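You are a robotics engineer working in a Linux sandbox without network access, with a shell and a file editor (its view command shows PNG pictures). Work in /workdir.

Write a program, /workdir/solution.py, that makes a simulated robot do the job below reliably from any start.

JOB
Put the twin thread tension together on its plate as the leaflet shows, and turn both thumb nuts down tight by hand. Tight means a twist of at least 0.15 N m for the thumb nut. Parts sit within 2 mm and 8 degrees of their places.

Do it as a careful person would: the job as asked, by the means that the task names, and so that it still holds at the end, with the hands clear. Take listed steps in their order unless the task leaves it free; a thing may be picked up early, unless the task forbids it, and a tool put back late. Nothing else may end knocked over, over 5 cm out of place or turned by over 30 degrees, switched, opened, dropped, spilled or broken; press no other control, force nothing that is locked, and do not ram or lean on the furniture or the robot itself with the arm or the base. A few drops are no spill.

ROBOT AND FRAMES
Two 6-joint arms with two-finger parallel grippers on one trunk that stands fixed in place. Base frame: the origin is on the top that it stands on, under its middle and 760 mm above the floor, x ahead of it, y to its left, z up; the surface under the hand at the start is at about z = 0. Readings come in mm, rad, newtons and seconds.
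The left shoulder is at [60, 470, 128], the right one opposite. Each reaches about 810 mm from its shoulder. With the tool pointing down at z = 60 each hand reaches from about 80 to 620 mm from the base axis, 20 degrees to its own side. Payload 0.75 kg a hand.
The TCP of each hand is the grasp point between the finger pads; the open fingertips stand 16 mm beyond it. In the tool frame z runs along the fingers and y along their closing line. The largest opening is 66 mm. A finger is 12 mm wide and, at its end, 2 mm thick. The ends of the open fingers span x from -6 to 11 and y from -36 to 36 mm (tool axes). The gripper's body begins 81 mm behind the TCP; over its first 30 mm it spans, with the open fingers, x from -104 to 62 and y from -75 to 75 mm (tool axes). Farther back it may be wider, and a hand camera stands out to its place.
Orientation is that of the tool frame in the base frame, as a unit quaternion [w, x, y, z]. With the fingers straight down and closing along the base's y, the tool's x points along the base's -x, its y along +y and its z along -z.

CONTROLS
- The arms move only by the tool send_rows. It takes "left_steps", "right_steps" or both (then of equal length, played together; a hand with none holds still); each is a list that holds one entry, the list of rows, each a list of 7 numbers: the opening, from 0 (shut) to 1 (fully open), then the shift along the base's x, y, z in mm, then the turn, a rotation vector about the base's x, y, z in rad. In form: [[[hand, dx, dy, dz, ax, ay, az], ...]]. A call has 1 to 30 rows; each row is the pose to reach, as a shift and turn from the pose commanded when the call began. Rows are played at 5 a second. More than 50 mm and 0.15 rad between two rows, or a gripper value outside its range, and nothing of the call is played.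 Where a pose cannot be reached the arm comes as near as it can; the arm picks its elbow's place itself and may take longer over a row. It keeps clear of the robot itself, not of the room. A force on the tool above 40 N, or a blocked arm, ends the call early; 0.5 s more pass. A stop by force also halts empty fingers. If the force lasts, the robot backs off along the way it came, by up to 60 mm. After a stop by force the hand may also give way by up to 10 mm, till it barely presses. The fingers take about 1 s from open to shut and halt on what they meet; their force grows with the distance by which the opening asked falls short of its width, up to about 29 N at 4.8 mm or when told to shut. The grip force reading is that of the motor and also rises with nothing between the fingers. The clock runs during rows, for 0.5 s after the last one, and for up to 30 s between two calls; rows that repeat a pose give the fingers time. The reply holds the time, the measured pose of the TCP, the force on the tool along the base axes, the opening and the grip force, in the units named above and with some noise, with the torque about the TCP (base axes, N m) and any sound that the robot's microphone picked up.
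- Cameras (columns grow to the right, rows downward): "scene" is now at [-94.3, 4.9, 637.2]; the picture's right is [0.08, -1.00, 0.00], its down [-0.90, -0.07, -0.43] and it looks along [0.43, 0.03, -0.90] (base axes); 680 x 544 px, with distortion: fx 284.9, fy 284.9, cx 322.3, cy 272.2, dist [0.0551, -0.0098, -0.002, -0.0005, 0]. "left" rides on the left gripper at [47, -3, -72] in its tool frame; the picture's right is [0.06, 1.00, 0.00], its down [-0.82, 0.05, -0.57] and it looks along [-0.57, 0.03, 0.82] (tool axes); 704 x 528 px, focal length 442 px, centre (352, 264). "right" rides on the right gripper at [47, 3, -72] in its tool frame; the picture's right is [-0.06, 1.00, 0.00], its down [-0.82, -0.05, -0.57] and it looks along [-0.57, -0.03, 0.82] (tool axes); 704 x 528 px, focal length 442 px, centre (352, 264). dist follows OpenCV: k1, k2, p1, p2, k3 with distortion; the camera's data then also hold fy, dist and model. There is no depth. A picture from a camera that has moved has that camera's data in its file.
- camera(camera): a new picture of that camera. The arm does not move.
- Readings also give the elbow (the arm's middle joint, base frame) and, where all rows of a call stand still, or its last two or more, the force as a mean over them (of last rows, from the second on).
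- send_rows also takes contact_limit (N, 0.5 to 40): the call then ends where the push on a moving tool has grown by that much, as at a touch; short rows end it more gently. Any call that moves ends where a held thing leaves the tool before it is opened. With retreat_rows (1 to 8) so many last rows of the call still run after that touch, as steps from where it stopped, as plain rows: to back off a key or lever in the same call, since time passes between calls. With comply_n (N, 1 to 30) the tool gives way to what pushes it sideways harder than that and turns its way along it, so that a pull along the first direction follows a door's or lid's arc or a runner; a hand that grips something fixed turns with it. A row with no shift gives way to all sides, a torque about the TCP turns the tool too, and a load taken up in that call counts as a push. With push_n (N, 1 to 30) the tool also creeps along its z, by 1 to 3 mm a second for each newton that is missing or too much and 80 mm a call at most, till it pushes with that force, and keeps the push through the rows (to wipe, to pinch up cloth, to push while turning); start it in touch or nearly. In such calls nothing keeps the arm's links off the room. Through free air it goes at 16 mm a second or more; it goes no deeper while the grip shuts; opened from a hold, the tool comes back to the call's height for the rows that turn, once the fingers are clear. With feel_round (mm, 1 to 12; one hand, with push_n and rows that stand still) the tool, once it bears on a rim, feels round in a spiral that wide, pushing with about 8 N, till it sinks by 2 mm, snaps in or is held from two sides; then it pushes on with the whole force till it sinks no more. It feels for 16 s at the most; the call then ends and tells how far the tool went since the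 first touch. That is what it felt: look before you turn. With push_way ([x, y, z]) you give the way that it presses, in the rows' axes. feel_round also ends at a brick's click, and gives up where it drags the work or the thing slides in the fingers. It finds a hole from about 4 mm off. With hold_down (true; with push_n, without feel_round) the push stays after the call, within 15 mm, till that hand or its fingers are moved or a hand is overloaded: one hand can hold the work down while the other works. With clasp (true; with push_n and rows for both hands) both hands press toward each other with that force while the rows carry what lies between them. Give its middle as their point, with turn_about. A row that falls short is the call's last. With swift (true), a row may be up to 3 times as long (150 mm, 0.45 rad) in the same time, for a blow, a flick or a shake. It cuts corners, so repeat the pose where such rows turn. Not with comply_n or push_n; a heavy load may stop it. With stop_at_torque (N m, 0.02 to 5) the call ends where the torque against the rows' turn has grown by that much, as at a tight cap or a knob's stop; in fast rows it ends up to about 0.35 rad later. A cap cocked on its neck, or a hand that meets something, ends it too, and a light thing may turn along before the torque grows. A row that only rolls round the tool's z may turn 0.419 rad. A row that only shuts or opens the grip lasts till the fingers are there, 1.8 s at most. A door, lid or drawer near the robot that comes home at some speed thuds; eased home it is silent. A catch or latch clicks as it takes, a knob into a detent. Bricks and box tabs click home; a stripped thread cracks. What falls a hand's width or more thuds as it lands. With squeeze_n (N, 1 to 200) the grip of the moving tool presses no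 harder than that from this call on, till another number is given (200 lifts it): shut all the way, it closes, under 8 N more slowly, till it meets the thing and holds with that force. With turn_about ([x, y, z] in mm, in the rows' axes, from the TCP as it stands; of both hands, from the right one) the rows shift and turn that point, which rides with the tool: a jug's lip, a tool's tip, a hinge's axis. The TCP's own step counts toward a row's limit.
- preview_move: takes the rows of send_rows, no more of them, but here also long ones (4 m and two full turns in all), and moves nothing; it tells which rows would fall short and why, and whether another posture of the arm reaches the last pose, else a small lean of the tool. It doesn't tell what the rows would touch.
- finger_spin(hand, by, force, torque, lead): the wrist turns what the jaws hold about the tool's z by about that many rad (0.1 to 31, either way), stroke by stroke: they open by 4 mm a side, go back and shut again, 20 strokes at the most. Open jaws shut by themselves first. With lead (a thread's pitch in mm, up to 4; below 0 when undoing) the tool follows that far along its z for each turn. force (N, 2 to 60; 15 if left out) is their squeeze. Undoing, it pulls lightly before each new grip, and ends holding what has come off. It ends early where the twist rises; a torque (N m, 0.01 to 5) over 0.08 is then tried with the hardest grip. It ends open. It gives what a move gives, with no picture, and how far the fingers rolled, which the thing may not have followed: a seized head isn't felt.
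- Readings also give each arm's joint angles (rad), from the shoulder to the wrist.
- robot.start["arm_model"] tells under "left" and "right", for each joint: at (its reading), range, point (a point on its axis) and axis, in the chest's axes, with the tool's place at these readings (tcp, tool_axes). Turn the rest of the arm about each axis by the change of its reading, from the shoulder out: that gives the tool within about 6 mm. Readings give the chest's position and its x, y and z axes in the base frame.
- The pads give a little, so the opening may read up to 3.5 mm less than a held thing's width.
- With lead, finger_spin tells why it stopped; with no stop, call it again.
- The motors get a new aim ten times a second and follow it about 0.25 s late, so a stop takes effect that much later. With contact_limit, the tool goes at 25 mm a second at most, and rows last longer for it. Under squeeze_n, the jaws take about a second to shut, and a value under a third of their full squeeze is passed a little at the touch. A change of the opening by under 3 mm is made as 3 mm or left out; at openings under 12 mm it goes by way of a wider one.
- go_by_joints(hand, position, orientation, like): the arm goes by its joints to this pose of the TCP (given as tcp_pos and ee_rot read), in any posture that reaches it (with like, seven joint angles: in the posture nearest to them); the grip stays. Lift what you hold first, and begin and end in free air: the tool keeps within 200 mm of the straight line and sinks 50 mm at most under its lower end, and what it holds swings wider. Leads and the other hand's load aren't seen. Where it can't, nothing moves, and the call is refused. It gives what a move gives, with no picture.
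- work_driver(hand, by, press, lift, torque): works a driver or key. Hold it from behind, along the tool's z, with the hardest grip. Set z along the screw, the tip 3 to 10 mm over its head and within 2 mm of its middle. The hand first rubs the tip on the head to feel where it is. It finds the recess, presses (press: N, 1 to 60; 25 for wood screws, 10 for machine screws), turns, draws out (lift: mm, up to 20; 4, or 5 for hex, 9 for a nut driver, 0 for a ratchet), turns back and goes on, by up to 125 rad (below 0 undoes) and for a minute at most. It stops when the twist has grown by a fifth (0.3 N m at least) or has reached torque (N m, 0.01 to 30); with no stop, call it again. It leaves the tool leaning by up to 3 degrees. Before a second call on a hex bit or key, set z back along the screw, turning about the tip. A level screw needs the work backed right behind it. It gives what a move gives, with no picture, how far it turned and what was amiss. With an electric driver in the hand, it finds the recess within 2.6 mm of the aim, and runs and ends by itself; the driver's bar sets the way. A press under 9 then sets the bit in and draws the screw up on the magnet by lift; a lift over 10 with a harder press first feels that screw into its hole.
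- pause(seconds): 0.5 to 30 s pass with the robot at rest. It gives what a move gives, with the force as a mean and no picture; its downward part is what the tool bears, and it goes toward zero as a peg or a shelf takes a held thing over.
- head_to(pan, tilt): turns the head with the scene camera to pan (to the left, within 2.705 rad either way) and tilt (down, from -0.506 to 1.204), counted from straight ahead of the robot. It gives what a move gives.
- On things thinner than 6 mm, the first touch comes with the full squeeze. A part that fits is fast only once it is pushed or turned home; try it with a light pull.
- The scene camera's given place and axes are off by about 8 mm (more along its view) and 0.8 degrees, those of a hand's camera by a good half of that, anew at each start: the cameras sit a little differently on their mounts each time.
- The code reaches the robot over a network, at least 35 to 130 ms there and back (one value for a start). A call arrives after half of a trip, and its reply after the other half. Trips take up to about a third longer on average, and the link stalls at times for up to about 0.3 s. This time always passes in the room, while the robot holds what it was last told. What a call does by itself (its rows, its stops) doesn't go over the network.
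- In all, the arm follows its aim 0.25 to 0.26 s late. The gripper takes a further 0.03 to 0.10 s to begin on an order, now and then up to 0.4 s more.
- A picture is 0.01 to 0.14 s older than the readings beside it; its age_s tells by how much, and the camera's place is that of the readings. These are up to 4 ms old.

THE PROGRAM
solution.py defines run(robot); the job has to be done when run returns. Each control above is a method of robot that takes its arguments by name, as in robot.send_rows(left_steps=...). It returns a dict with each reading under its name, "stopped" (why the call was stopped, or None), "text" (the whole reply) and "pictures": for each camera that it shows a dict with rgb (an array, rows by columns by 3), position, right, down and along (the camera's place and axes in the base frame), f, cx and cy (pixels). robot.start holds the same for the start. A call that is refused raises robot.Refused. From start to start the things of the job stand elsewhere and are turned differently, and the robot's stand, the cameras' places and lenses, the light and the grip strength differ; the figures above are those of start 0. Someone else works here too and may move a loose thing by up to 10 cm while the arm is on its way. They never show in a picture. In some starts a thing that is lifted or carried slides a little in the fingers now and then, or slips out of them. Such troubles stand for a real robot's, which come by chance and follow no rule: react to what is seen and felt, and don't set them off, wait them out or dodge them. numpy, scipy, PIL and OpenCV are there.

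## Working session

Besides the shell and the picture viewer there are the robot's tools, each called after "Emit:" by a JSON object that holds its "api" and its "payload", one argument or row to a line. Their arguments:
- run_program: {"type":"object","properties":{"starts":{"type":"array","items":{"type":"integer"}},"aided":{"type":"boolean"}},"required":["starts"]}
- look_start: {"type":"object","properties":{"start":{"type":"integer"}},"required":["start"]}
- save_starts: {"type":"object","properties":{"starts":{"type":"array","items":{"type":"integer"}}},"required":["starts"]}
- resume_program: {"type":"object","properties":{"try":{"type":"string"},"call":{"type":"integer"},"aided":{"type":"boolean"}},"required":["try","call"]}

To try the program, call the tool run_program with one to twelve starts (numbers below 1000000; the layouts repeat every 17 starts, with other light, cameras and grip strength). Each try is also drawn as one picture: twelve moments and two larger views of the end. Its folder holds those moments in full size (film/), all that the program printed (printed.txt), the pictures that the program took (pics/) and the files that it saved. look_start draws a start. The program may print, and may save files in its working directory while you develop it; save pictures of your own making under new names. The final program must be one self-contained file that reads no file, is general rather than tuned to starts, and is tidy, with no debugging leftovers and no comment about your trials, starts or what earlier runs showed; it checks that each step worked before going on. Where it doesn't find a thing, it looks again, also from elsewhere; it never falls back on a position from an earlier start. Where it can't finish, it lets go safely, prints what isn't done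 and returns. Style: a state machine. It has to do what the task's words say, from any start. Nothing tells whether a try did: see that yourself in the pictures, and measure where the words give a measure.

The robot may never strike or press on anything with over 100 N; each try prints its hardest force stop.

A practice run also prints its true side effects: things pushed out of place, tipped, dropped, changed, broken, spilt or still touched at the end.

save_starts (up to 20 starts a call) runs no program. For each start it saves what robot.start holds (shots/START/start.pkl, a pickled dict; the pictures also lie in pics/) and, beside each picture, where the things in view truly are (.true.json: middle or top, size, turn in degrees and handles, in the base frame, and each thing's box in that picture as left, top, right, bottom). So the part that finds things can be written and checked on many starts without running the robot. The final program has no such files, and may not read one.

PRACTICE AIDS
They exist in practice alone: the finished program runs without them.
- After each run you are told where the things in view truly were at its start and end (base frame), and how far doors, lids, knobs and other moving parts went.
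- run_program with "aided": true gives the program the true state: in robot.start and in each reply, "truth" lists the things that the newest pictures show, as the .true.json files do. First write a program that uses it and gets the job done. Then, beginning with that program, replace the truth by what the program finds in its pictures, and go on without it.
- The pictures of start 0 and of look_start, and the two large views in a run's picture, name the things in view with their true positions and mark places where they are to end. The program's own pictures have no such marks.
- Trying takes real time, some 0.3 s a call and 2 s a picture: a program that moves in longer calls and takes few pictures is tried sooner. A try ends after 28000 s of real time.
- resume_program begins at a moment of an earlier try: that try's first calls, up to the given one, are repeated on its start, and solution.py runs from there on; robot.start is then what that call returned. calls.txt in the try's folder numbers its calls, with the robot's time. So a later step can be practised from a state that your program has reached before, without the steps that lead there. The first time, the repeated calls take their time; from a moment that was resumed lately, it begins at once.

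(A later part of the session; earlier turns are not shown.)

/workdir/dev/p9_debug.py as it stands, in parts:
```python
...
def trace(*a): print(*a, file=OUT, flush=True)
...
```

Emit:
{"api": "run_program", "payload": {
  "starts": [2,4,5,6,8,9,10,11,12,14,15,16]
}}

```text
start 2: the program ran to its end; ended at 802 s after 547 calls; force stops 0; side effects: none; picture: runs/016_start2/film.png
truly, at the start (base frame, mm): felt pad middle [227.0, 137.0, 24.0], turned -84.0 degrees; tension disc middle [221.0, 207.0, 24.0], turned -84.0 degrees; tension disc middle [297.0, 144.0, 24.0], turned -84.0 degrees; tension spring middle [290.0, 213.0, 33.0], turned -84.0 degrees; felt pad middle [307.0, -341.0, 24.0], turned -99.0 degrees; tension disc middle [249.0, -260.0, 24.0], turned -99.0 degrees; tension disc middle [318.0, -272.0, 24.0], turned -99.0 degrees; tension spring middle [237.0, -329.0, 33.0], turned -99.0 degrees; thumb nut middle [77.0, 86.0, 8.0], turned 87.0 degrees; thumb nut middle [188.0, -410.0, 8.0], turned -47.0 degrees; leaflet middle [497.0, 4.0, 133.0], turned -80.0 degrees; peg board middle [278.0, -300.0, 14.0], turned -99.0 degrees; peg board middle [259.0, 175.0, 14.0], turned -84.0 degrees
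truly, at the end (base frame, mm): felt pad middle [280.0, -34.0, 48.0], turned 41.0 degrees; tension disc middle [280.0, -35.0, 56.0], turned 43.0 degrees; tension disc middle [280.0, -34.0, 52.0], turned 41.0 degrees; tension spring middle [279.0, -34.0, 69.0], turned 0.0 degrees; felt pad middle [280.0, -106.0, 48.0], turned -179.0 degrees; tension disc middle [280.0, -106.0, 56.0], turned -133.0 degrees; tension disc middle [280.0, -106.0, 52.0], turned 168.0 degrees; tension spring middle [280.0, -107.0, 69.0], turned -99.0 degrees; thumb nut middle [280.0, -34.0, 87.0], turned 148.0 degrees; thumb nut middle [188.0, -410.0, 8.0], turned -47.0 degrees; peg board middle [278.0, -300.0, 14.0], turned -99.0 degrees; peg board middle [259.0, 175.0, 14.0], turned -84.0 degrees; large red heel lift middle [237.0, -730.0, 23.0], turned -90.0 degrees; large brown heel lift middle [235.0, -820.0, 23.0], turned -90.0 degrees; lift board middle [238.0, -820.0, 10.0], turned -90.0 degrees; leaflet middle [449.0, -740.0, 133.0], turned -90.0 degrees
right thumb nut: the right arm was stopped: out of reach
right thumb nut: the right arm was stopped: out of reach
right thumb nut: the right arm was stopped: out of reach
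right thumb nut: the right arm was stopped: out of reach
right thumb nut: the right arm was stopped: out of reach
right thumb nut: the right arm was stopped: out of reach
cpu 101 calls 547

start 4: the program ran to its end; ended at 917 s after 567 calls; force stops 1, the hardest at 45 N; side effects: none; picture: runs/016_start4/film.png
truly, at the start (base frame, mm): felt pad middle [138.0, 235.0, 24.0], turned -98.0 degrees; tension disc middle [148.0, 304.0, 24.0], turned -98.0 degrees; tension disc middle [207.0, 225.0, 24.0], turned -98.0 degrees; tension spring middle [217.0, 294.0, 33.0], turned -98.0 degrees; felt pad middle [205.0, -195.0, 24.0], turned -129.0 degrees; tension disc middle [195.0, -97.0, 24.0], turned -129.0 degrees; tension disc middle [249.0, -141.0, 24.0], turned -129.0 degrees; tension spring middle [151.0, -152.0, 33.0], turned -129.0 degrees; thumb nut middle [183.0, 79.0, 8.0], turned -88.0 degrees; thumb nut middle [248.0, -397.0, 8.0], turned -97.0 degrees; leaflet middle [537.0, -21.0, 133.0], turned -77.0 degrees; peg board middle [200.0, -146.0, 14.0], turned -129.0 degrees; peg board middle [178.0, 265.0, 14.0], turned -98.0 degrees
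truly, at the end (base frame, mm): felt pad middle [280.0, 66.0, 48.0], turned 48.0 degrees; tension disc middle [148.0, 305.0, 24.0], turned -103.0 degrees; tension disc middle [280.0, 66.0, 52.0], turned -43.0 degrees; tension spring middle [280.0, 66.0, 65.0], turned -27.0 degrees; felt pad middle [280.0, -6.0, 48.0], turned -137.0 degrees; tension disc middle [280.0, -6.0, 56.0], turned 178.0 degrees; tension disc middle [280.0, -6.0, 52.0], turned -137.0 degrees; tension spring middle [280.0, -6.0, 69.0], turned 144.0 degrees; thumb nut middle [280.0, 66.0, 87.0], turned 31.0 degrees; thumb nut middle [280.0, -6.0, 87.0], turned -163.0 degrees; peg board middle [178.0, 265.0, 14.0], turned -98.0 degrees; peg board middle [200.0, -146.0, 14.0], turned -129.0 degrees; large red heel lift middle [237.0, -630.0, 23.0], turned -90.0 degrees; leaflet middle [449.0, -640.0, 133.0], turned -90.0 degrees; large brown heel lift middle [235.0, -720.0, 23.0], turned -90.0 degrees; lift board middle [238.0, -720.0, 10.0], turned -90.0 degrees
left tension disc: the left arm was stopped: stopped in row 1 (left hand): the held thing left the tool; the commanded pose is now the measured one
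right thumb nut: the right arm was stopped: stopped in row 3 (right hand): the force on the tool passed its limit at 45 N (the readings are from after the stop); the commanded pose is now the measured one
cpu 102 calls 567

start 5: the program ran to its end; ended at 919 s after 594 calls; force stops 0; side effects: none; picture: runs/016_start5/film.png
truly, at the start (base frame, mm): felt pad middle [268.0, 154.0, 24.0], turned -102.0 degrees; tension disc middle [283.0, 222.0, 24.0], turned -102.0 degrees; tension disc middle [336.0, 139.0, 24.0], turned -102.0 degrees; tension spring middle [351.0, 207.0, 33.0], turned -102.0 degrees; felt pad middle [332.0, -276.0, 24.0], turned -80.0 degrees; tension disc middle [250.0, -219.0, 24.0], turned -80.0 degrees; tension disc middle [319.0, -207.0, 24.0], turned -80.0 degrees; tension spring middle [263.0, -288.0, 33.0], turned -80.0 degrees; thumb nut middle [301.0, 305.0, 8.0], turned 85.0 degrees; thumb nut middle [93.0, -340.0, 8.0], turned 176.0 degrees; peg board middle [310.0, 180.0, 14.0], turned -102.0 degrees; leaflet middle [525.0, 36.0, 133.0], turned -94.0 degrees; peg board middle [291.0, -247.0, 14.0], turned -80.0 degrees
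truly, at the end (base frame, mm): felt pad middle [279.0, -34.0, 48.0], turned -45.0 degrees; tension disc middle [280.0, -34.0, 56.0], turned -76.0 degrees; tension disc middle [280.0, -34.0, 52.0], turned -11.0 degrees; tension spring middle [280.0, -34.0, 69.0], turned -21.0 degrees; felt pad middle [280.0, -106.0, 48.0], turned -164.0 degrees; tension disc middle [280.0, -106.0, 56.0], turned -134.0 degrees; tension disc middle [280.0, -107.0, 52.0], turned -177.0 degrees; tension spring middle [280.0, -106.0, 69.0], turned -67.0 degrees; thumb nut middle [280.0, -34.0, 87.0], turned 138.0 degrees; thumb nut middle [280.0, -106.0, 87.0], turned 10.0 degrees; peg board middle [291.0, -247.0, 14.0], turned -80.0 degrees; peg board middle [310.0, 180.0, 14.0], turned -103.0 degrees; large red heel lift middle [237.0, -730.0, 23.0], turned -90.0 degrees; leaflet middle [449.0, -740.0, 133.0], turned -90.0 degrees
cpu 112 calls 594

start 6: the program ran to its end; ended at 907 s after 587 calls; force stops 0; side effects: none; picture: runs/016_start6/film.png
truly, at the start (base frame, mm): felt pad middle [92.0, 172.0, 24.0], turned -81.0 degrees; tension disc middle [81.0, 241.0, 24.0], turned -81.0 degrees; tension disc middle [162.0, 183.0, 24.0], turned -81.0 degrees; tension spring middle [150.0, 252.0, 33.0], turned -81.0 degrees; felt pad middle [218.0, -216.0, 24.0], turned -81.0 degrees; tension disc middle [138.0, -158.0, 24.0], turned -81.0 degrees; tension disc middle [207.0, -147.0, 24.0], turned -81.0 degrees; tension spring middle [149.0, -227.0, 33.0], turned -81.0 degrees; thumb nut middle [288.0, 151.0, 8.0], turned -94.0 degrees; thumb nut middle [305.0, -343.0, 8.0], turned 73.0 degrees; leaflet middle [451.0, -21.0, 133.0], turned -97.0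 degrees; peg board middle [121.0, 212.0, 14.0], turned -81.0 degrees; peg board middle [178.0, -187.0, 14.0], turned -81.0 degrees
truly, at the end (base frame, mm): felt pad middle [230.0, 66.0, 48.0], turned 46.0 degrees; tension disc middle [230.0, 66.0, 56.0], turned 44.0 degrees; tension disc middle [230.0, 66.0, 52.0], turned 1.0 degrees; tension spring middle [230.0, 66.0, 69.0], turned -2.0 degrees; felt pad middle [230.0, -7.0, 48.0], turned -140.0 degrees; tension disc middle [230.0, -6.0, 56.0], turned 132.0 degrees; tension disc middle [230.0, -6.0, 52.0], turned -138.0 degrees; tension spring middle [230.0, -6.0, 69.0], turned -179.0 degrees; thumb nut middle [230.0, 66.0, 87.0], turned -97.0 degrees; thumb nut middle [230.0, -6.0, 87.0], turned -131.0 degrees; peg board middle [121.0, 212.0, 14.0], turned -81.0 degrees; peg board middle [178.0, -187.0, 14.0], turned -81.0 degrees; large red heel lift middle [187.0, -630.0, 23.0], turned -90.0 degrees; leaflet middle [399.0, -640.0, 133.0], turned -90.0 degrees; large brown heel lift middle [185.0, -720.0, 23.0], turned -90.0 degrees; lift board middle [188.0, -720.0, 10.0], turned -90.0 degrees
cpu 118 calls 587

start 8: the program ran to its end; ended at 908 s after 612 calls; force stops 0; side effects: none; picture: runs/016_start8/film.png
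truly, at the start (base frame, mm): felt pad middle [235.0, 109.0, 24.0], turned -73.0 degrees; tension disc middle [215.0, 176.0, 24.0], turned -73.0 degrees; tension disc middle [302.0, 130.0, 24.0], turned -73.0 degrees; tension spring middle [282.0, 197.0, 33.0], turned -73.0 degrees; felt pad middle [295.0, -336.0, 24.0], turned -86.0 degrees; tension disc middle [220.0, -271.0, 24.0], turned -86.0 degrees; tension disc middle [290.0, -266.0, 24.0], turned -86.0 degrees; tension spring middle [225.0, -340.0, 33.0], turned -86.0 degrees; thumb nut middle [220.0, 267.0, 8.0], turned 21.0 degrees; thumb nut middle [50.0, -341.0, 8.0], turned 36.0 degrees; leaflet middle [475.0, -107.0, 133.0], turned -84.0 degrees; peg board middle [259.0, 153.0, 14.0], turned -73.0 degrees; peg board middle [257.0, -303.0, 14.0], turned -86.0 degrees
truly, at the end (base frame, mm): felt pad middle [280.0, -34.0, 48.0], turned -51.0 degrees; tension disc middle [280.0, -35.0, 56.0], turned 32.0 degrees; tension disc middle [280.0, -34.0, 52.0], turned 47.0 degrees; tension spring middle [280.0, -34.0, 69.0], turned -7.0 degrees; felt pad middle [280.0, -106.0, 48.0], turned -110.0 degrees; tension disc middle [280.0, -107.0, 56.0], turned -132.0 degrees; tension disc middle [280.0, -106.0, 52.0], turned -82.0 degrees; tension spring middle [280.0, -107.0, 69.0], turned -87.0 degrees; thumb nut middle [280.0, -34.0, 87.0], turned 30.0 degrees; thumb nut middle [280.0, -106.0, 87.0], turned -90.0 degrees; peg board middle [257.0, -303.0, 14.0], turned -86.0 degrees; peg board middle [259.0, 153.0, 14.0], turned -73.0 degrees; leaflet middle [475.0, -107.0, 133.0], turned -84.0 degrees; large red heel lift middle [237.0, -730.0, 23.0], turned -90.0 degrees
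cpu 117 calls 612

start 9: the program ran to its end; ended at 1012 s after 644 calls; force stops 0; side effects: none; picture: runs/016_start9/film.png
truly, at the start (base frame, mm): felt pad middle [199.0, 189.0, 24.0], turned -81.0 degrees; tension disc middle [188.0, 259.0, 24.0], turned -81.0 degrees; tension disc middle [268.0, 201.0, 24.0], turned -81.0 degrees; tension spring middle [257.0, 270.0, 33.0], turned -81.0 degrees; felt pad middle [203.0, -235.0, 24.0], turned -90.0 degrees; tension disc middle [133.0, -165.0, 24.0], turned -90.0 degrees; tension disc middle [203.0, -165.0, 24.0], turned -90.0 degrees; tension spring middle [133.0, -235.0, 33.0], turned -90.0 degrees; thumb nut middle [29.0, 159.0, 8.0], turned 148.0 degrees; thumb nut middle [258.0, -358.0, 8.0], turned 68.0 degrees; peg board middle [228.0, 230.0, 14.0], turned -81.0 degrees; leaflet middle [462.0, 31.0, 133.0], turned -84.0 degrees; peg board middle [168.0, -200.0, 14.0], turned -90.0 degrees
truly, at the end (base frame, mm): felt pad middle [230.0, 16.0, 48.0], turned 46.0 degrees; tension disc middle [229.0, 16.0, 56.0], turned 37.0 degrees; tension disc middle [229.0, 16.0, 52.0], turned 7.0 degrees; tension spring middle [230.0, 16.0, 69.0], turned -2.0 degrees; felt pad middle [230.0, -56.0, 48.0], turned -139.0 degrees; tension disc middle [230.0, -56.0, 56.0], turned 139.0 degrees; tension disc middle [230.0, -56.0, 52.0], turned -134.0 degrees; tension spring middle [230.0, -56.0, 69.0], turned -169.0 degrees; thumb nut middle [230.0, 16.0, 87.0], turned -144.0 degrees; thumb nut middle [230.0, -56.0, 87.0], turned -72.0 degrees; peg board middle [229.0, 229.0, 14.0], turned -81.0 degrees; peg board middle [168.0, -200.0, 14.0], turned -90.0 degrees; large red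 heel lift middle [187.0, -680.0, 23.0], turned -90.0 degrees; leaflet middle [399.0, -690.0, 133.0], turned -90.0 degrees; leaflet middle [462.0, 31.0, 133.0], turned -84.0 degrees; large brown heel lift middle [185.0, -770.0, 23.0], turned -90.0 degrees
left tension disc: it is not where it was expected
left tension disc: it is not where it was expected
cpu 125 calls 644

start 10: the program ran to its end; ended at 893 s after 550 calls; force stops 0; side effects: none; picture: runs/016_start10/film.png
truly, at the start (base frame, mm): felt pad middle [173.0, 158.0, 24.0], turned -93.0 degrees; tension disc middle [176.0, 228.0, 24.0], turned -93.0 degrees; tension disc middle [243.0, 155.0, 24.0], turned -93.0 degrees; tension spring middle [246.0, 225.0, 33.0], turned -93.0 degrees; felt pad middle [288.0, -284.0, 24.0], turned -73.0 degrees; tension disc middle [200.0, -237.0, 24.0], turned -73.0 degrees; tension disc middle [267.0, -217.0, 24.0], turned -73.0 degrees; tension spring middle [221.0, -304.0, 33.0], turned -73.0 degrees; thumb nut middle [322.0, 235.0, 8.0], turned -177.0 degrees; thumb nut middle [195.0, -374.0, 8.0], turned -173.0 degrees; leaflet middle [499.0, -140.0, 133.0], turned -103.0 degrees; peg board middle [209.0, 191.0, 14.0], turned -93.0 degrees; peg board middle [244.0, -260.0, 14.0], turned -73.0 degrees
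truly, at the end (base frame, mm): felt pad middle [280.0, 16.0, 48.0], turned 45.0 degrees; tension disc middle [280.0, 16.0, 56.0], turned 41.0 degrees; tension disc middle [280.0, 16.0, 52.0], turned -45.0 degrees; tension spring middle [280.0, 16.0, 69.0], turned -39.0 degrees; felt pad middle [280.0, -56.0, 48.0], turned -134.0 degrees; tension disc middle [280.0, -56.0, 56.0], turned -133.0 degrees; tension disc middle [280.0, -56.0, 52.0], turned -134.0 degrees; tension spring middle [280.0, -56.0, 69.0], turned -95.0 degrees; thumb nut middle [280.0, 16.0, 87.0], turned -124.0 degrees; thumb nut middle [280.0, -56.0, 87.0], turned 129.0 degrees; peg board middle [243.0, -260.0, 14.0], turned -73.0 degrees; peg board middle [210.0, 191.0, 14.0], turned -92.0 degrees; large red heel lift middle [237.0, -680.0, 23.0], turned -90.0 degrees; leaflet middle [499.0, -140.0, 133.0], turned -103.0 degrees; leaflet middle [449.0, -690.0, 133.0], turned -90.0 degrees; large brown heel lift middle [235.0, -770.0, 23.0], turned -90.0 degrees
cpu 111 calls 550

start 11: the program ran to its end; ended at 243 s after 154 calls; force stops 0; side effects: none; picture: runs/016_start11/film.png
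truly, at the start (base frame, mm): felt pad middle [123.0, 106.0, 24.0], turned -114.0 degrees; tension disc middle [152.0, 170.0, 24.0], turned -114.0 degrees; tension disc middle [187.0, 77.0, 24.0], turned -114.0 degrees; tension spring middle [216.0, 141.0, 33.0], turned -114.0 degrees; felt pad middle [225.0, -279.0, 24.0], turned -76.0 degrees; tension disc middle [140.0, -229.0, 24.0], turned -76.0 degrees; tension disc middle [208.0, -212.0, 24.0], turned -76.0 degrees; tension spring middle [157.0, -296.0, 33.0], turned -76.0 degrees; thumb nut middle [147.0, 299.0, 8.0], turned -74.0 degrees; thumb nut middle [310.0, -380.0, 8.0], turned -96.0 degrees; leaflet middle [537.0, -117.0, 133.0], turned -78.0 degrees; peg board middle [183.0, -254.0, 14.0], turned -76.0 degrees; peg board middle [169.0, 124.0, 14.0], turned -114.0 degrees
truly, at the end (base frame, mm): felt pad middle [280.0, -34.0, 48.0], turned -47.0 degrees; tension disc middle [152.0, 170.0, 24.0], turned -114.0 degrees; tension disc middle [187.0, 78.0, 24.0], turned -114.0 degrees; tension spring middle [216.0, 141.0, 33.0], turned -114.0 degrees; felt pad middle [280.0, -106.0, 48.0], turned -135.0 degrees; tension disc middle [140.0, -229.0, 24.0], turned -76.0 degrees; tension disc middle [208.0, -211.0, 24.0], turned -76.0 degrees; tension spring middle [157.0, -296.0, 33.0], turned -76.0 degrees; thumb nut middle [147.0, 299.0, 8.0], turned -74.0 degrees; thumb nut middle [310.0, -380.0, 8.0], turned -96.0 degrees; peg board middle [169.0, 124.0, 14.0], turned -114.0 degrees; peg board middle [183.0, -254.0, 14.0], turned -76.0 degrees; leaflet middle [537.0, -117.0, 133.0], turned -78.0 degrees; large red heel lift middle [237.0, -730.0, 23.0], turned -90.0 degrees; leaflet middle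 [449.0, -740.0, 133.0], turned -90.0 degrees
left tension disc: it is not where it was expected
left tension disc: it is not where it was expected
left tension disc: it is not where it was expected
left tension disc: it is not where it was expected
left tension disc: it is not where it was expected
left tension disc: it is not where it was expected
cpu 40 calls 154

start 12: the program ran to its end; ended at 1103 s after 693 calls; force stops 2, the hardest at 46 N; side effects: none; picture: runs/016_start12/film.png
truly, at the start (base frame, mm): felt pad middle [201.0, 144.0, 24.0], turned -113.0 degrees; tension disc middle [228.0, 208.0, 24.0], turned -113.0 degrees; tension disc middle [265.0, 116.0, 24.0], turned -113.0 degrees; tension spring middle [292.0, 181.0, 33.0], turned -113.0 degrees; felt pad middle [319.0, -286.0, 24.0], turned -90.0 degrees; tension disc middle [250.0, -216.0, 24.0], turned -90.0 degrees; tension disc middle [320.0, -216.0, 24.0], turned -90.0 degrees; tension spring middle [249.0, -286.0, 33.0], turned -90.0 degrees; thumb nut middle [119.0, 259.0, 8.0], turned 92.0 degrees; thumb nut middle [46.0, -283.0, 8.0], turned 160.0 degrees; peg board middle [285.0, -251.0, 14.0], turned -90.0 degrees; peg board middle [246.0, 162.0, 14.0], turned -113.0 degrees; leaflet middle [521.0, -34.0, 133.0], turned -102.0 degrees
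truly, at the end (base frame, mm): felt pad middle [280.0, -34.0, 48.0], turned -50.0 degrees; tension disc middle [280.0, -34.0, 56.0], turned -45.0 degrees; tension disc middle [280.0, -34.0, 52.0], turned -45.0 degrees; tension spring middle [281.0, -35.0, 69.0], turned -40.0 degrees; felt pad middle [280.0, -106.0, 48.0], turned 173.0 degrees; tension disc middle [280.0, -106.0, 56.0], turned -139.0 degrees; tension disc middle [280.0, -106.0, 52.0], turned 172.0 degrees; tension spring middle [280.0, -106.0, 69.0], turned -103.0 degrees; thumb nut middle [280.0, -34.0, 87.0], turned -127.0 degrees; thumb nut middle [280.0, -106.0, 87.0], turned 42.0 degrees; peg board middle [285.0, -251.0, 14.0], turned -90.0 degrees; peg board middle [247.0, 161.0, 14.0], turned -113.0 degrees; large red heel lift middle [237.0, -730.0, 23.0], turned -90.0 degrees
left thumb nut: the left arm was stopped: stopped in row 3 (left hand): the force on the tool passed its limit at 46 N (the readings are from after the stop); the commanded pose is now the measured one
left thumb nut: it is not where it was expected
left thumb nut: it is not on the stud
right thumb nut: the right arm was stopped: stopped in row 3 (right hand): the force on the tool passed its limit at 46 N (the readings are from after the stop); the commanded pose is now the measured one
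cpu 125 calls 693

start 14: the program ran to its end; ended at 905 s after 601 calls; force stops 0; side effects: none; picture: runs/016_start14/film.png
truly, at the start (base frame, mm): felt pad middle [50.0, 235.0, 24.0], turned -129.0 degrees; tension disc middle [94.0, 289.0, 24.0], turned -129.0 degrees; tension disc middle [104.0, 191.0, 24.0], turned -129.0 degrees; tension spring middle [149.0, 245.0, 33.0], turned -129.0 degrees; felt pad middle [249.0, -237.0, 24.0], turned -83.0 degrees; tension disc middle [171.0, -176.0, 24.0], turned -83.0 degrees; tension disc middle [240.0, -168.0, 24.0], turned -83.0 degrees; tension spring middle [179.0, -246.0, 33.0], turned -83.0 degrees; thumb nut middle [274.0, 430.0, 8.0], turned 49.0 degrees; thumb nut middle [165.0, -346.0, 8.0], turned 169.0 degrees; leaflet middle [489.0, -60.0, 133.0], turned -79.0 degrees; peg board middle [210.0, -207.0, 14.0], turned -83.0 degrees; peg board middle [99.0, 240.0, 14.0], turned -129.0 degrees
truly, at the end (base frame, mm): felt pad middle [230.0, 66.0, 48.0], turned -47.0 degrees; tension disc middle [93.0, 289.0, 24.0], turned -127.0 degrees; tension disc middle [230.0, 66.0, 52.0], turned -46.0 degrees; tension spring middle [230.0, 66.0, 65.0], turned -45.0 degrees; felt pad middle [230.0, -6.0, 48.0], turned 173.0 degrees; tension disc middle [230.0, -6.0, 56.0], turned -139.0 degrees; tension disc middle [230.0, -6.0, 52.0], turned -141.0 degrees; tension spring middle [229.0, -6.0, 69.0], turned -176.0 degrees; thumb nut middle [230.0, 66.0, 87.0], turned 65.0 degrees; thumb nut middle [230.0, -6.0, 87.0], turned 90.0 degrees; peg board middle [210.0, -206.0, 14.0], turned -83.0 degrees; peg board middle [99.0, 240.0, 14.0], turned -129.0 degrees; large red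 heel lift middle [187.0, -630.0, 23.0], turned -90.0 degrees; leaflet middle [399.0, -640.0, 133.0], turned -90.0 degrees; large brown heel lift middle [185.0, -720.0, 23.0], turned -90.0 degrees; lift board middle [188.0, -720.0, 10.0], turned -90.0 degrees
left tension disc: the left arm was stopped: stopped in row 7 (left hand): the held thing left the tool; the commanded pose is now the measured one
left thumb nut: it is not where it was expected
cpu 104 calls 601

start 15: the program ran to its end; ended at 879 s after 580 calls; force stops 0; side effects: none; picture: runs/016_start15/film.png
truly, at the start (base frame, mm): felt pad middle [198.0, 152.0, 24.0], turned -74.0 degrees; tension disc middle [178.0, 219.0, 24.0], turned -74.0 degrees; tension disc middle [265.0, 172.0, 24.0], turned -74.0 degrees; tension spring middle [246.0, 239.0, 33.0], turned -74.0 degrees; felt pad middle [171.0, -294.0, 24.0], turned -119.0 degrees; tension disc middle [143.0, -199.0, 24.0], turned -119.0 degrees; tension disc middle [205.0, -232.0, 24.0], turned -119.0 degrees; tension spring middle [110.0, -260.0, 33.0], turned -119.0 degrees; thumb nut middle [185.0, 309.0, 8.0], turned -31.0 degrees; thumb nut middle [258.0, -376.0, 8.0], turned 141.0 degrees; leaflet middle [507.0, -86.0, 133.0], turned -92.0 degrees; peg board middle [222.0, 195.0, 14.0], turned -74.0 degrees; peg board middle [157.0, -246.0, 14.0], turned -119.0 degrees
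truly, at the end (base frame, mm): felt pad middle [230.0, 16.0, 48.0], turned -45.0 degrees; tension disc middle [230.0, 16.0, 56.0], turned 2.0 degrees; tension disc middle [230.0, 16.0, 52.0], turned 13.0 degrees; tension spring middle [230.0, 16.0, 69.0], turned 8.0 degrees; felt pad middle [230.0, -56.0, 48.0], turned -139.0 degrees; tension disc middle [230.0, -56.0, 56.0], turned 139.0 degrees; tension disc middle [230.0, -56.0, 52.0], turned -132.0 degrees; tension spring middle [230.0, -56.0, 69.0], turned -176.0 degrees; thumb nut middle [230.0, 16.0, 87.0], turned -18.0 degrees; thumb nut middle [230.0, -56.0, 87.0], turned 31.0 degrees; peg board middle [157.0, -246.0, 14.0], turned -119.0 degrees; peg board middle [221.0, 195.0, 14.0], turned -74.0 degrees; large red heel lift middle [187.0, -680.0, 23.0], turned -90.0 degrees; leaflet middle [399.0, -690.0, 133.0], turned -90.0 degrees; leaflet middle [507.0, -86.0, 133.0], turned -92.0 degrees; large brown heel lift middle [185.0, -770.0, 23.0], turned -90.0 degrees
cpu 114 calls 580

start 16: the program ran to its end; ended at 892 s after 588 calls; force stops 0; side effects: none; picture: runs/016_start16/film.png
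truly, at the start (base frame, mm): felt pad middle [209.0, 157.0, 24.0], turned -83.0 degrees; tension disc middle [200.0, 226.0, 24.0], turned -83.0 degrees; tension disc middle [278.0, 165.0, 24.0], turned -83.0 degrees; tension spring middle [270.0, 234.0, 33.0], turned -83.0 degrees; felt pad middle [201.0, -115.0, 24.0], turned -62.0 degrees; tension disc middle [106.0, -86.0, 24.0], turned -62.0 degrees; tension disc middle [168.0, -53.0, 24.0], turned -62.0 degrees; tension spring middle [139.0, -148.0, 33.0], turned -62.0 degrees; thumb nut middle [126.0, 179.0, 8.0], turned 48.0 degrees; thumb nut middle [208.0, -443.0, 8.0], turned 127.0 degrees; leaflet middle [537.0, -139.0, 133.0], turned -81.0 degrees; peg board middle [239.0, 195.0, 14.0], turned -83.0 degrees; peg board middle [153.0, -100.0, 14.0], turned -62.0 degrees
truly, at the end (base frame, mm): felt pad middle [279.0, 16.0, 48.0], turned 42.0 degrees; tension disc middle [280.0, 16.0, 56.0], turned 36.0 degrees; tension disc middle [279.0, 16.0, 52.0], turned -48.0 degrees; tension spring middle [280.0, 16.0, 69.0], turned -38.0 degrees; felt pad middle [279.0, -56.0, 48.0], turned -96.0 degrees; tension disc middle [280.0, -56.0, 56.0], turned -129.0 degrees; tension disc middle [280.0, -56.0, 52.0], turned -135.0 degrees; tension spring middle [280.0, -56.0, 69.0], turned -97.0 degrees; thumb nut middle [280.0, 16.0, 87.0], turned 76.0 degrees; thumb nut middle [280.0, -56.0, 87.0], turned 94.0 degrees; peg board middle [239.0, 195.0, 14.0], turned -83.0 degrees; peg board middle [153.0, -99.0, 14.0], turned -61.0 degrees; large red heel lift middle [237.0, -680.0, 23.0], turned -90.0 degrees; leaflet middle [537.0, -139.0, 133.0], turned -81.0 degrees; leaflet middle [449.0, -690.0, 133.0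], turned -90.0 degrees; large brown heel lift middle [235.0, -770.0, 23.0], turned -90.0 degrees
cpu 113 calls 588
```

```bash
cd /workdir; cat > dev/tr.sh <<'E'
#!/bin/bash
# tr.sh run from to
awk -v a=$2 -v b=$3 '{ if (match($0,/#[0-9]+/)) n=substr($0,RSTART+1,RLENGTH-1)+0; if (n>=a && n<=b) print }' /workdir/runs/$1/trace.txt | sed 's/  */ /g; s/\[ /[/g; s/; the commanded pose is now the measured one//' | cut -c1-${4:-190}
E
chmod +x dev/tr.sh; for s in 2 4 9 11 12 14; do echo "--- $s"; grep -E '^#[0-9]+ (left|right)' runs/016_start$s/trace.txt | cut -c1-120; done; grep -h SEATED runs/016_start*/trace.txt | awk '{print}' | sed 's/  */ /g; s/\[ /[/' | grep disc | head -70
```

```text
--- 2
#482 right thumb nut: the right arm was stopped: out of reach
#495 right thumb nut: the right arm was stopped: out of reach
#508 right thumb nut: the right arm was stopped: out of reach
#521 right thumb nut: the right arm was stopped: out of reach
#534 right thumb nut: the right arm was stopped: out of reach
#547 right thumb nut: the right arm was stopped: out of reach
--- 4
#175 left tension disc: the left arm was stopped: stopped in row 1 (left hand): the held thing left the tool; the comman
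#431 right thumb nut: the right arm was stopped: stopped in row 3 (right hand): the force on the tool passed its limit a
--- 9
#95 left tension disc: it is not where it was expected
#106 left tension disc: it is not where it was expected
--- 11
#99 left tension disc: it is not where it was expected
#110 left tension disc: it is not where it was expected
#121 left tension disc: it is not where it was expected
#132 left tension disc: it is not where it was expected
#143 left tension disc: it is not where it was expected
#154 left tension disc: it is not where it was expected
--- 12
#341 left thumb nut: the left arm was stopped: stopped in row 3 (left hand): the force on the tool passed its limit at 4
#404 left thumb nut: it is not where it was expected
#411 left thumb nut: it is not on the stud
#568 right thumb nut: the right arm was stopped: stopped in row 3 (right hand): the force on the tool passed its limit a
--- 14
#205 left tension disc: the left arm was stopped: stopped in row 7 (left hand): the held thing left the tool; the comman
#328 left thumb nut: it is not where it was expected
SEATED left tension disc [-0.17 0.17 0.77] 0.03 0.81
SEATED right tension disc [0.09 0.01 0.74] 0.0 0.86
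SEATED left tension disc [-0.14 0.1 -0.28] 0.0 0.84
SEATED right tension disc [-0.61 0.14 0.33] 0.03 0.7
SEATED left tension disc [-0.05 -0.16 1.1 ] 0.01 0.9
SEATED right tension disc [-0.23 -0.32 0.82] 0.02 0.76
SEATED left tension disc [-0.46 0.12 0.32] 0.03 0.74
SEATED right tension disc [-0.12 0.09 0.91] 0.02 0.76
SEATED left tension disc [-0.15 -0.16 0.88] 0.03 0.88
SEATED right tension disc [0.06 0.33 0.63] 0.01 0.86
SEATED left tension disc [-0.27 -0.15 -2.84] 0.03 0.88
SEATED left tension disc [-0.47 -0.16 -2.41] 0.02 0.88
SEATED right tension disc [-0.15 -0.06 -0.17] 0.01 0.71
SEATED left tension disc [-0.22 -0.28 0.81] 0.03 0.83
SEATED right tension disc [-0.21 0.11 1.2 ] 0.03 0.76
SEATED left tension disc [0.14 -0.12 0.19] 0.01 0.86
SEATED right tension disc [-0.07 0.15 -0.14] 0.01 0.81
SEATED left tension disc [-0.33 -0.25 0.96] 0.03 0.76
SEATED right tension disc [-0.18 0.34 0.42] 0.01 0.85
SEATED left tension disc [-0.07 -0.16 0.03] 0.01 0.85
SEATED right tension disc [-0.59 -0.24 0.74] 0.04 0.81
SEATED left tension disc [-0.25 0.41 1.66] 0.03 0.84
SEATED right tension disc [0.22 0.24 1.15] 0.02 0.81
SEATED left tension disc [-0.62 0.01 0.83] 0.03 0.72
SEATED right tension disc [-0.05 0.04 0.2 ] 0.01 0.8
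SEATED left tension disc [-0.09 0.05 1.22] 0.02 0.78
SEATED right tension disc [-0.27 -0.06 0.72] 0.03 0.85
SEATED left tension disc [-0.21 0.06 -2.47] 0.02 0.71
SEATED right tension disc [0.1 -0.2 0.12] 0.01 0.84
SEATED left tension disc [-0.26 0.29 1.1 ] 0.03 0.82
SEATED right tension disc [0.2 -0.44 0.57] 0.01 0.9
SEATED left tension disc [-0.67 0.23 0.35] 0.03 0.83
SEATED right tension disc [-0.1 -0.19 -0.1 ] 0.0 0.81
SEATED left tension disc [-0.24 -0.38 0.83] 0.04 0.86
SEATED right tension disc [-0.28 -0.01 0.22] 0.01 0.77
SEATED left tension disc [0.32 -0.2 0.43] 0.01 0.88
SEATED right tension disc [-0.14 -0.14 -0.22] 0.0 0.76
SEATED left tension disc [-0.12 0.39 1.15] 0.02 0.8
SEATED right tension disc [-0.23 -0.14 0.27] 0.0 0.86
SEATED left tension disc [-0.51 -0.56 0.67] 0.03 0.64
SEATED right tension disc [0.1 -0.45 0.18] 0.01 0.86
SEATED left tension disc [-0.26 -0.04 0.19] 0.0 0.77
SEATED right tension disc [-0.02 0.01 0.97] 0.0 0.73
SEATED left tension disc [-0.22 0.08 -0.23] 0.0 0.86
SEATED right tension disc [-0.14 0.05 0.22] 0.01 0.77
```

```bash
cd /workdir; dev/tr.sh 016_start4 158 180; echo; dev/tr.sh 016_start14 188 210
```

```text
 #158 scene
== #158 left tension disc seek_on_board t=190.5
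 #159 l move n=15 daim [462 70 69 6 -127 -744] dq [459 54 73 4 -123 -743] lead [0 4 -2 2 -1 -5] at [164.4 300.8 169.2] F [0.7 0.7 4.8] w 66.0 err [-0.91 -0.09 -0.8 ]
 #160 fit board_outline 1.00/128 at [180.13 266.94 0.92] moved [-1.45 7.94 0.92] tilt [-0.25 -0.86]
 #160 fit part_outline tension disc 0.58/28 at [224.46 296.11 24.02] moved [3.27 2.01 0.51] tilt [-0.25 -0.86]
 #160 fit part_outline tension spring 0.97/75 at [221.33 294.44 22.03] moved [0.13 0.35 -1.48] tilt [-0.28 -0.78]
 #160 fit part_outline tension disc 0.93/42 at [152.77 308.3 22.87] moved [0.22 0.52 -0.54] tilt [-0.25 -0.86]
 #160 fit part_outline tension spring 0.59/22 at [150.85 306.15 23.47] moved [-1.69 -1.62 0.06] tilt [-0.28 -0.88]
 #160 fit board_outline 0.98/231 at [180.19 266.93 0.27] moved [0.06 -0.01 -0.65] tilt [-0.24 -0.04]
== #160 left tension disc take t=244.3
 #161 preview_move every row is in reach
 #162 l move n=6 daim [39 91 270 -7 -362 192] dq [40 95 263 -6 -353 183] lead [0 1 5 1 -10 3] at [153.7 305.3 76.5] F [0.4 -0.3 6.1] w 46.0 err [-0.2 0.26 0.36]
 #163 fit outline 0.93/50 at [151.61 307.15 21.66] moved [-0.62 -0.89 -0.46] tilt [-0.16 -0.03]
 #164 l move n=6 daim [5 105 75 6 -180 7] dq [6 98 83 5 -190 8] lead [-2 7 -3 2 0 2] at [152. 304.2 37.5] F [-1.4 -0.6 4.6] w 46.0 err [-1.26 -0.03 -0.15]
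 #165 fit outline 0.96/60 at [151.38 306.22 21.43] moved [-0.23 -0.93 -0.23] tilt [-0.19 -0.06]
 #166 l nudge n=2 daim [0 22 0 0 0 0] dq [0 28 0 0 -1 3] lead [-2 1 -3 1 0 -1] at [150.7 306.4 32.2] F [-0.5 3.3 1.7] w 46.0 err 
 #167 l move n=2 daim [-3 -27 5 -6 -21 -5] dq [-1 -7 3 -5 -14 -2] lead [-3 -19 0 1 -7 -3] at [152.8 304.8 32.9] F [3.4 -5.5 -2.3] w 46.0 err [-0.24 1.5 -0.56]
 #168 l nudge n=2 daim [9 0 0 0 -7 0] dq [8 -2 1 -1 -8 2] lead [-2 -17 -1 2 -6 -5] at [152.2 302.9 33.1] F [4.6 -4.8 -1.9] w 46.0 err 
 #169 l nudge n=2 daim [-5 0 0 0 0 0] dq [-2 0 1 0 -5 -1] lead [-6 -17 -2 2 -1 -3] at [152.9 302.4 33. ] F [3. -7.8 -1.2] w 46.0 err 
 #170 l nudge n=2 daim [-3 0 0 0 10 0] dq [-7 -3 1 3 10 -5] lead [-1 -14 -3 -1 -1 1] at [152.7 304.6 33.4] F [0.9 -4.7 -5.1] w 46.0 err 
 #171 l nudge n=2 daim [6 0 0 0 -9 0] dq [3 -1 1 1 -9 -3] lead [2 -12 -3 -3 -1 4] at [152.9 302.7 33.5] F [2.6 -3.2 -1.9] w 46.0 err 
 #172 l set_f n=1 daim [0 0 0 0 0 0] dq [0 -1 0 0 0 0] lead [2 -12 -4 -3 -1 4] at [152.8 302.8 33.5] F [3.5 -5.7 0.8] w 28.3 err 
 #173 fit outline 0.92/44 at [150.97 306.08 21.26] moved [-0.42 -0.15 -0.17] tilt [-1.15 -0.33]
 #174 l move n=6 daim [0 -67 -46 0 103 0] dq [5 -62 -36 -4 97 10] lead [-3 -16 -14 1 5 -6] at [152.3 302.9 53.6] F [0.8 -0.8 -7.9] w 29.4 err [-0.47 0.18 0.11]
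== #174 left tension disc bring t=263.1
 #175 !! stopped in row 1 (left hand): the held thing left the tool
 #175 l move n=16 daim [-14 772 -1197 7 441 1056] dq [1 -2 -1 -1 1 2] lead [0 0 0 0 0 0] at [152.4 302.7 54.2] F [1.3 -0.4 0.4] w 0.0 err [-135.62 235.78 -73.28]
#175 left tension disc: the left arm was stopped: stopped in row 1 (left hand): the held thing left the tool
== #175 left tension disc retreat t=264.1
 #176 l move n=1 daim [0 0 0 0 0 0] dq [0 0 0 0 0 0] lead [0 0 0 0 0 0] at [152.4 302.7 54.2] F [1.8 0.3 0.7] w 0.0 err 
 #177 l set_f n=1 daim [0 0 0 0 0 0] dq [-1 0 0 3 1 -5] lead [1 0 0 -3 -1 5] at [152. 302.5 54.2] F [-2.7 0.3 -0.3] w 45.9 err 
 #178 l move n=9 daim [0 -184 -248 2 407 -5] dq [1 -169 -236 -2 399 2] lead [0 -16 -11 0 7 -1] at [152.6 302. 150.9] F [1. -1.6 -6.3] w 45.9 err [0.52 -0.6 0.89]
 #179 go_by_joints 
== #179 left tension disc check t=270.8
 #180 l move n=2 daim [0 0 0 0 0 0] dq [0 2 0 -1 2 0] lead [-1 -1 1 1 -2 -2] at [152.4 302. 150.8] F [0.7 -1. 2. ] w 45.9 err [-0. 0.2 -0.2]

 #188 r move n=2 daim [45 -49 101 -2 -67 41] dq [44 -41 77 -5 -55 41] lead [4 -48 4 -1 -7 3] at [207.5 -1.6 125.7] F [6.4 19.4 2.8] w 66.0 err [0.81 0.22 -1.13]
 #189 fit plate_outline 0.87/255 at [223.23 33.95 -1.91] moved [0.22 0.86 0.01] tilt [0.22 0.72]
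 #189 fit outline 0.86/55 at [226.74 -0.93 48.95] moved [0.04 0.34 0.62] tilt [0.43 1.09]
SEATED right tension disc [0.06 0.33 0.63] 0.01 0.86
== #189 right tension disc advance t=258.2
 #190 r move n=17 daim [-715 -1030 973 6 94 -717] dq [-704 -1062 978 4 82 -710] lead [-7 -17 -2 1 5 -3] at [218.7 -369.6 199.3] F [8.1 5.7 3.3] w 66.0 err [-1.32 0.43 -0.69]
== #190 left tension disc survey t=194.2
 #191 scene
== #191 left tension disc seek_on_board t=194.2
 #192 l move n=15 daim [863 35 78 -6 -114 -343] dq [841 20 91 -5 -115 -359] lead [7 4 -13 -1 0 2] at [90.5 282.4 170.1] F [0.8 5.7 -1.9] w 66.0 err [1.18 -0.53 0.13]
 #193 fit board_outline 0.97/138 at [96.48 246.15 0.74] moved [-9.17 5.19 0.74] tilt [0.24 -0.67]
 #193 fit part_outline tension disc 0.56/31 at [148.11 251.12 23.29] moved [2.42 -0.77 0.68] tilt [0.26 -0.69]
 #193 fit part_outline tension spring 0.91/78 at [145.63 252.09 20.96] moved [-0.07 0.2 -1.65] tilt [0.2 -0.64]
 #193 fit part_outline tension disc 1.00/53 at [90.48 295.23 22.17] moved [-0.08 0.22 -1.17] tilt [0.24 -0.68]
 #193 fit board_outline 0.98/251 at [96.47 246.09 0.08] moved [-0.01 -0.06 -0.66] tilt [0.12 0.01]
== #193 left tension disc take t=267.0
 #194 preview_move every row is in reach
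 #195 l move n=7 daim [-24 92 286 7 -363 -216] dq [-14 93 270 5 -357 -213] lead [-3 3 3 1 -7 0] at [90.9 291.8 76.5] F [0.2 0.9 6. ] w 45.9 err [-0.38 -0.12 0.48]
 #196 fit outline 0.93/60 at [91.86 294.76 20.69] moved [1.16 -0.49 -1.37] tilt [0.05 -0.03]
 #197 l move n=6 daim [-6 110 78 -6 -189 -6] dq [-8 102 79 -6 -186 -10] lead [-2 12 3 1 -10 4] at [93.3 291.5 38.5] F [-1. 0. 6.] w 45.9 err [0.88 0.07 1.81]
 #198 fit outline 0.95/65 at [92.24 294.5 20.56] moved [0.38 -0.26 -0.13] tilt [0.06 -0.09]
 #199 l nudge n=2 daim [0 33 0 0 0 0] dq [-1 39 1 2 -5 2] lead [-1 6 1 -1 -5 2] at [92.6 294.7 31.2] F [0.2 0.6 6.1] w 45.9 err 
 #200 l move n=3 daim [3 -40 6 6 -21 6] dq [3 -18 5 4 -18 12] lead [-1 -15 2 1 -8 -4] at [92. 291.2 33.2] F [0.6 -9.2 -1.2] w 45.9 err [-0.84 0.06 0.64]
 #201 l nudge n=2 daim [-6 0 0 0 -1 0] dq [-12 -1 3 3 -3 -16] lead [5 -14 -1 -1 -6 12] at [93.7 292.2 32.7] F [0.1 -8.9 -4.2] w 45.9 err 
 #202 l nudge n=2 daim [6 0 0 0 -4 0] dq [4 0 0 -1 -5 5] lead [6 -14 -2 0 -5 7] at [93.4 291.3 32.6] F [3.5 -9.2 -1.3] w 45.9 err 
 #203 l set_f n=1 daim [0 0 0 0 0 0] dq [1 -1 1 2 -1 4] lead [5 -13 -3 -2 -4 3] at [92.9 291.3 32.6] F [0. -3.8 -0.9] w 28.2 err 
 #204 fit outline 0.95/52 at [92.31 294.27 21.02] moved [0.07 -0.24 0.46] tilt [0. -0.11]
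 #205 !! stopped in row 7 (left hand): the held thing left the tool
 #205 l move n=6 daim [-2 -67 -48 -1 108 1] dq [1 -62 -38 -6 101 8] lead [0 0 0 0 0 0] at [93.5 291.7 52.7] F [1.2 -0.8 -0.7] w 0.0 err [0.6 0.4 0.1]
#205 left tension disc: the left arm was stopped: stopped in row 7 (left hand): the held thing left the tool
== #205 left tension disc retreat t=283.9
 #206 l move n=1 daim [0 0 0 0 0 0] dq [0 0 0 0 0 0] lead [0 0 0 0 0 0] at [93.5 291.7 52.7] F [0.4 0. -1.3] w 0.0 err 
 #207 l set_f n=1 daim [0 0 0 0 0 0] dq [1 0 0 0 0 1] lead [-1 0 0 0 0 -1] at [93.4 291.7 52.7] F [0.6 -0.7 -0.2] w 45.6 err 
 #208 l move n=10 daim [0 -188 -255 0 417 -2] dq [3 -172 -245 0 406 3] lead [-3 -16 -10 1 11 -5] at [93.3 289.8 151.1] F [-0.2 -2.1 -6.7] w 45.6 err [-0.09 -1.85 1.1 ]
 #209 go_by_joints 
== #209 left tension disc check t=290.5
 #210 l move n=2 daim [0 0 0 0 0 0] dq [-2 0 1 1 1 1] lead [3 0 0 -3 -4 3] at [93.2 290.5 151.2] F [1.3 0.6 3.8] w 45.6 err [-0.01 0.32 -0.2 ]
```

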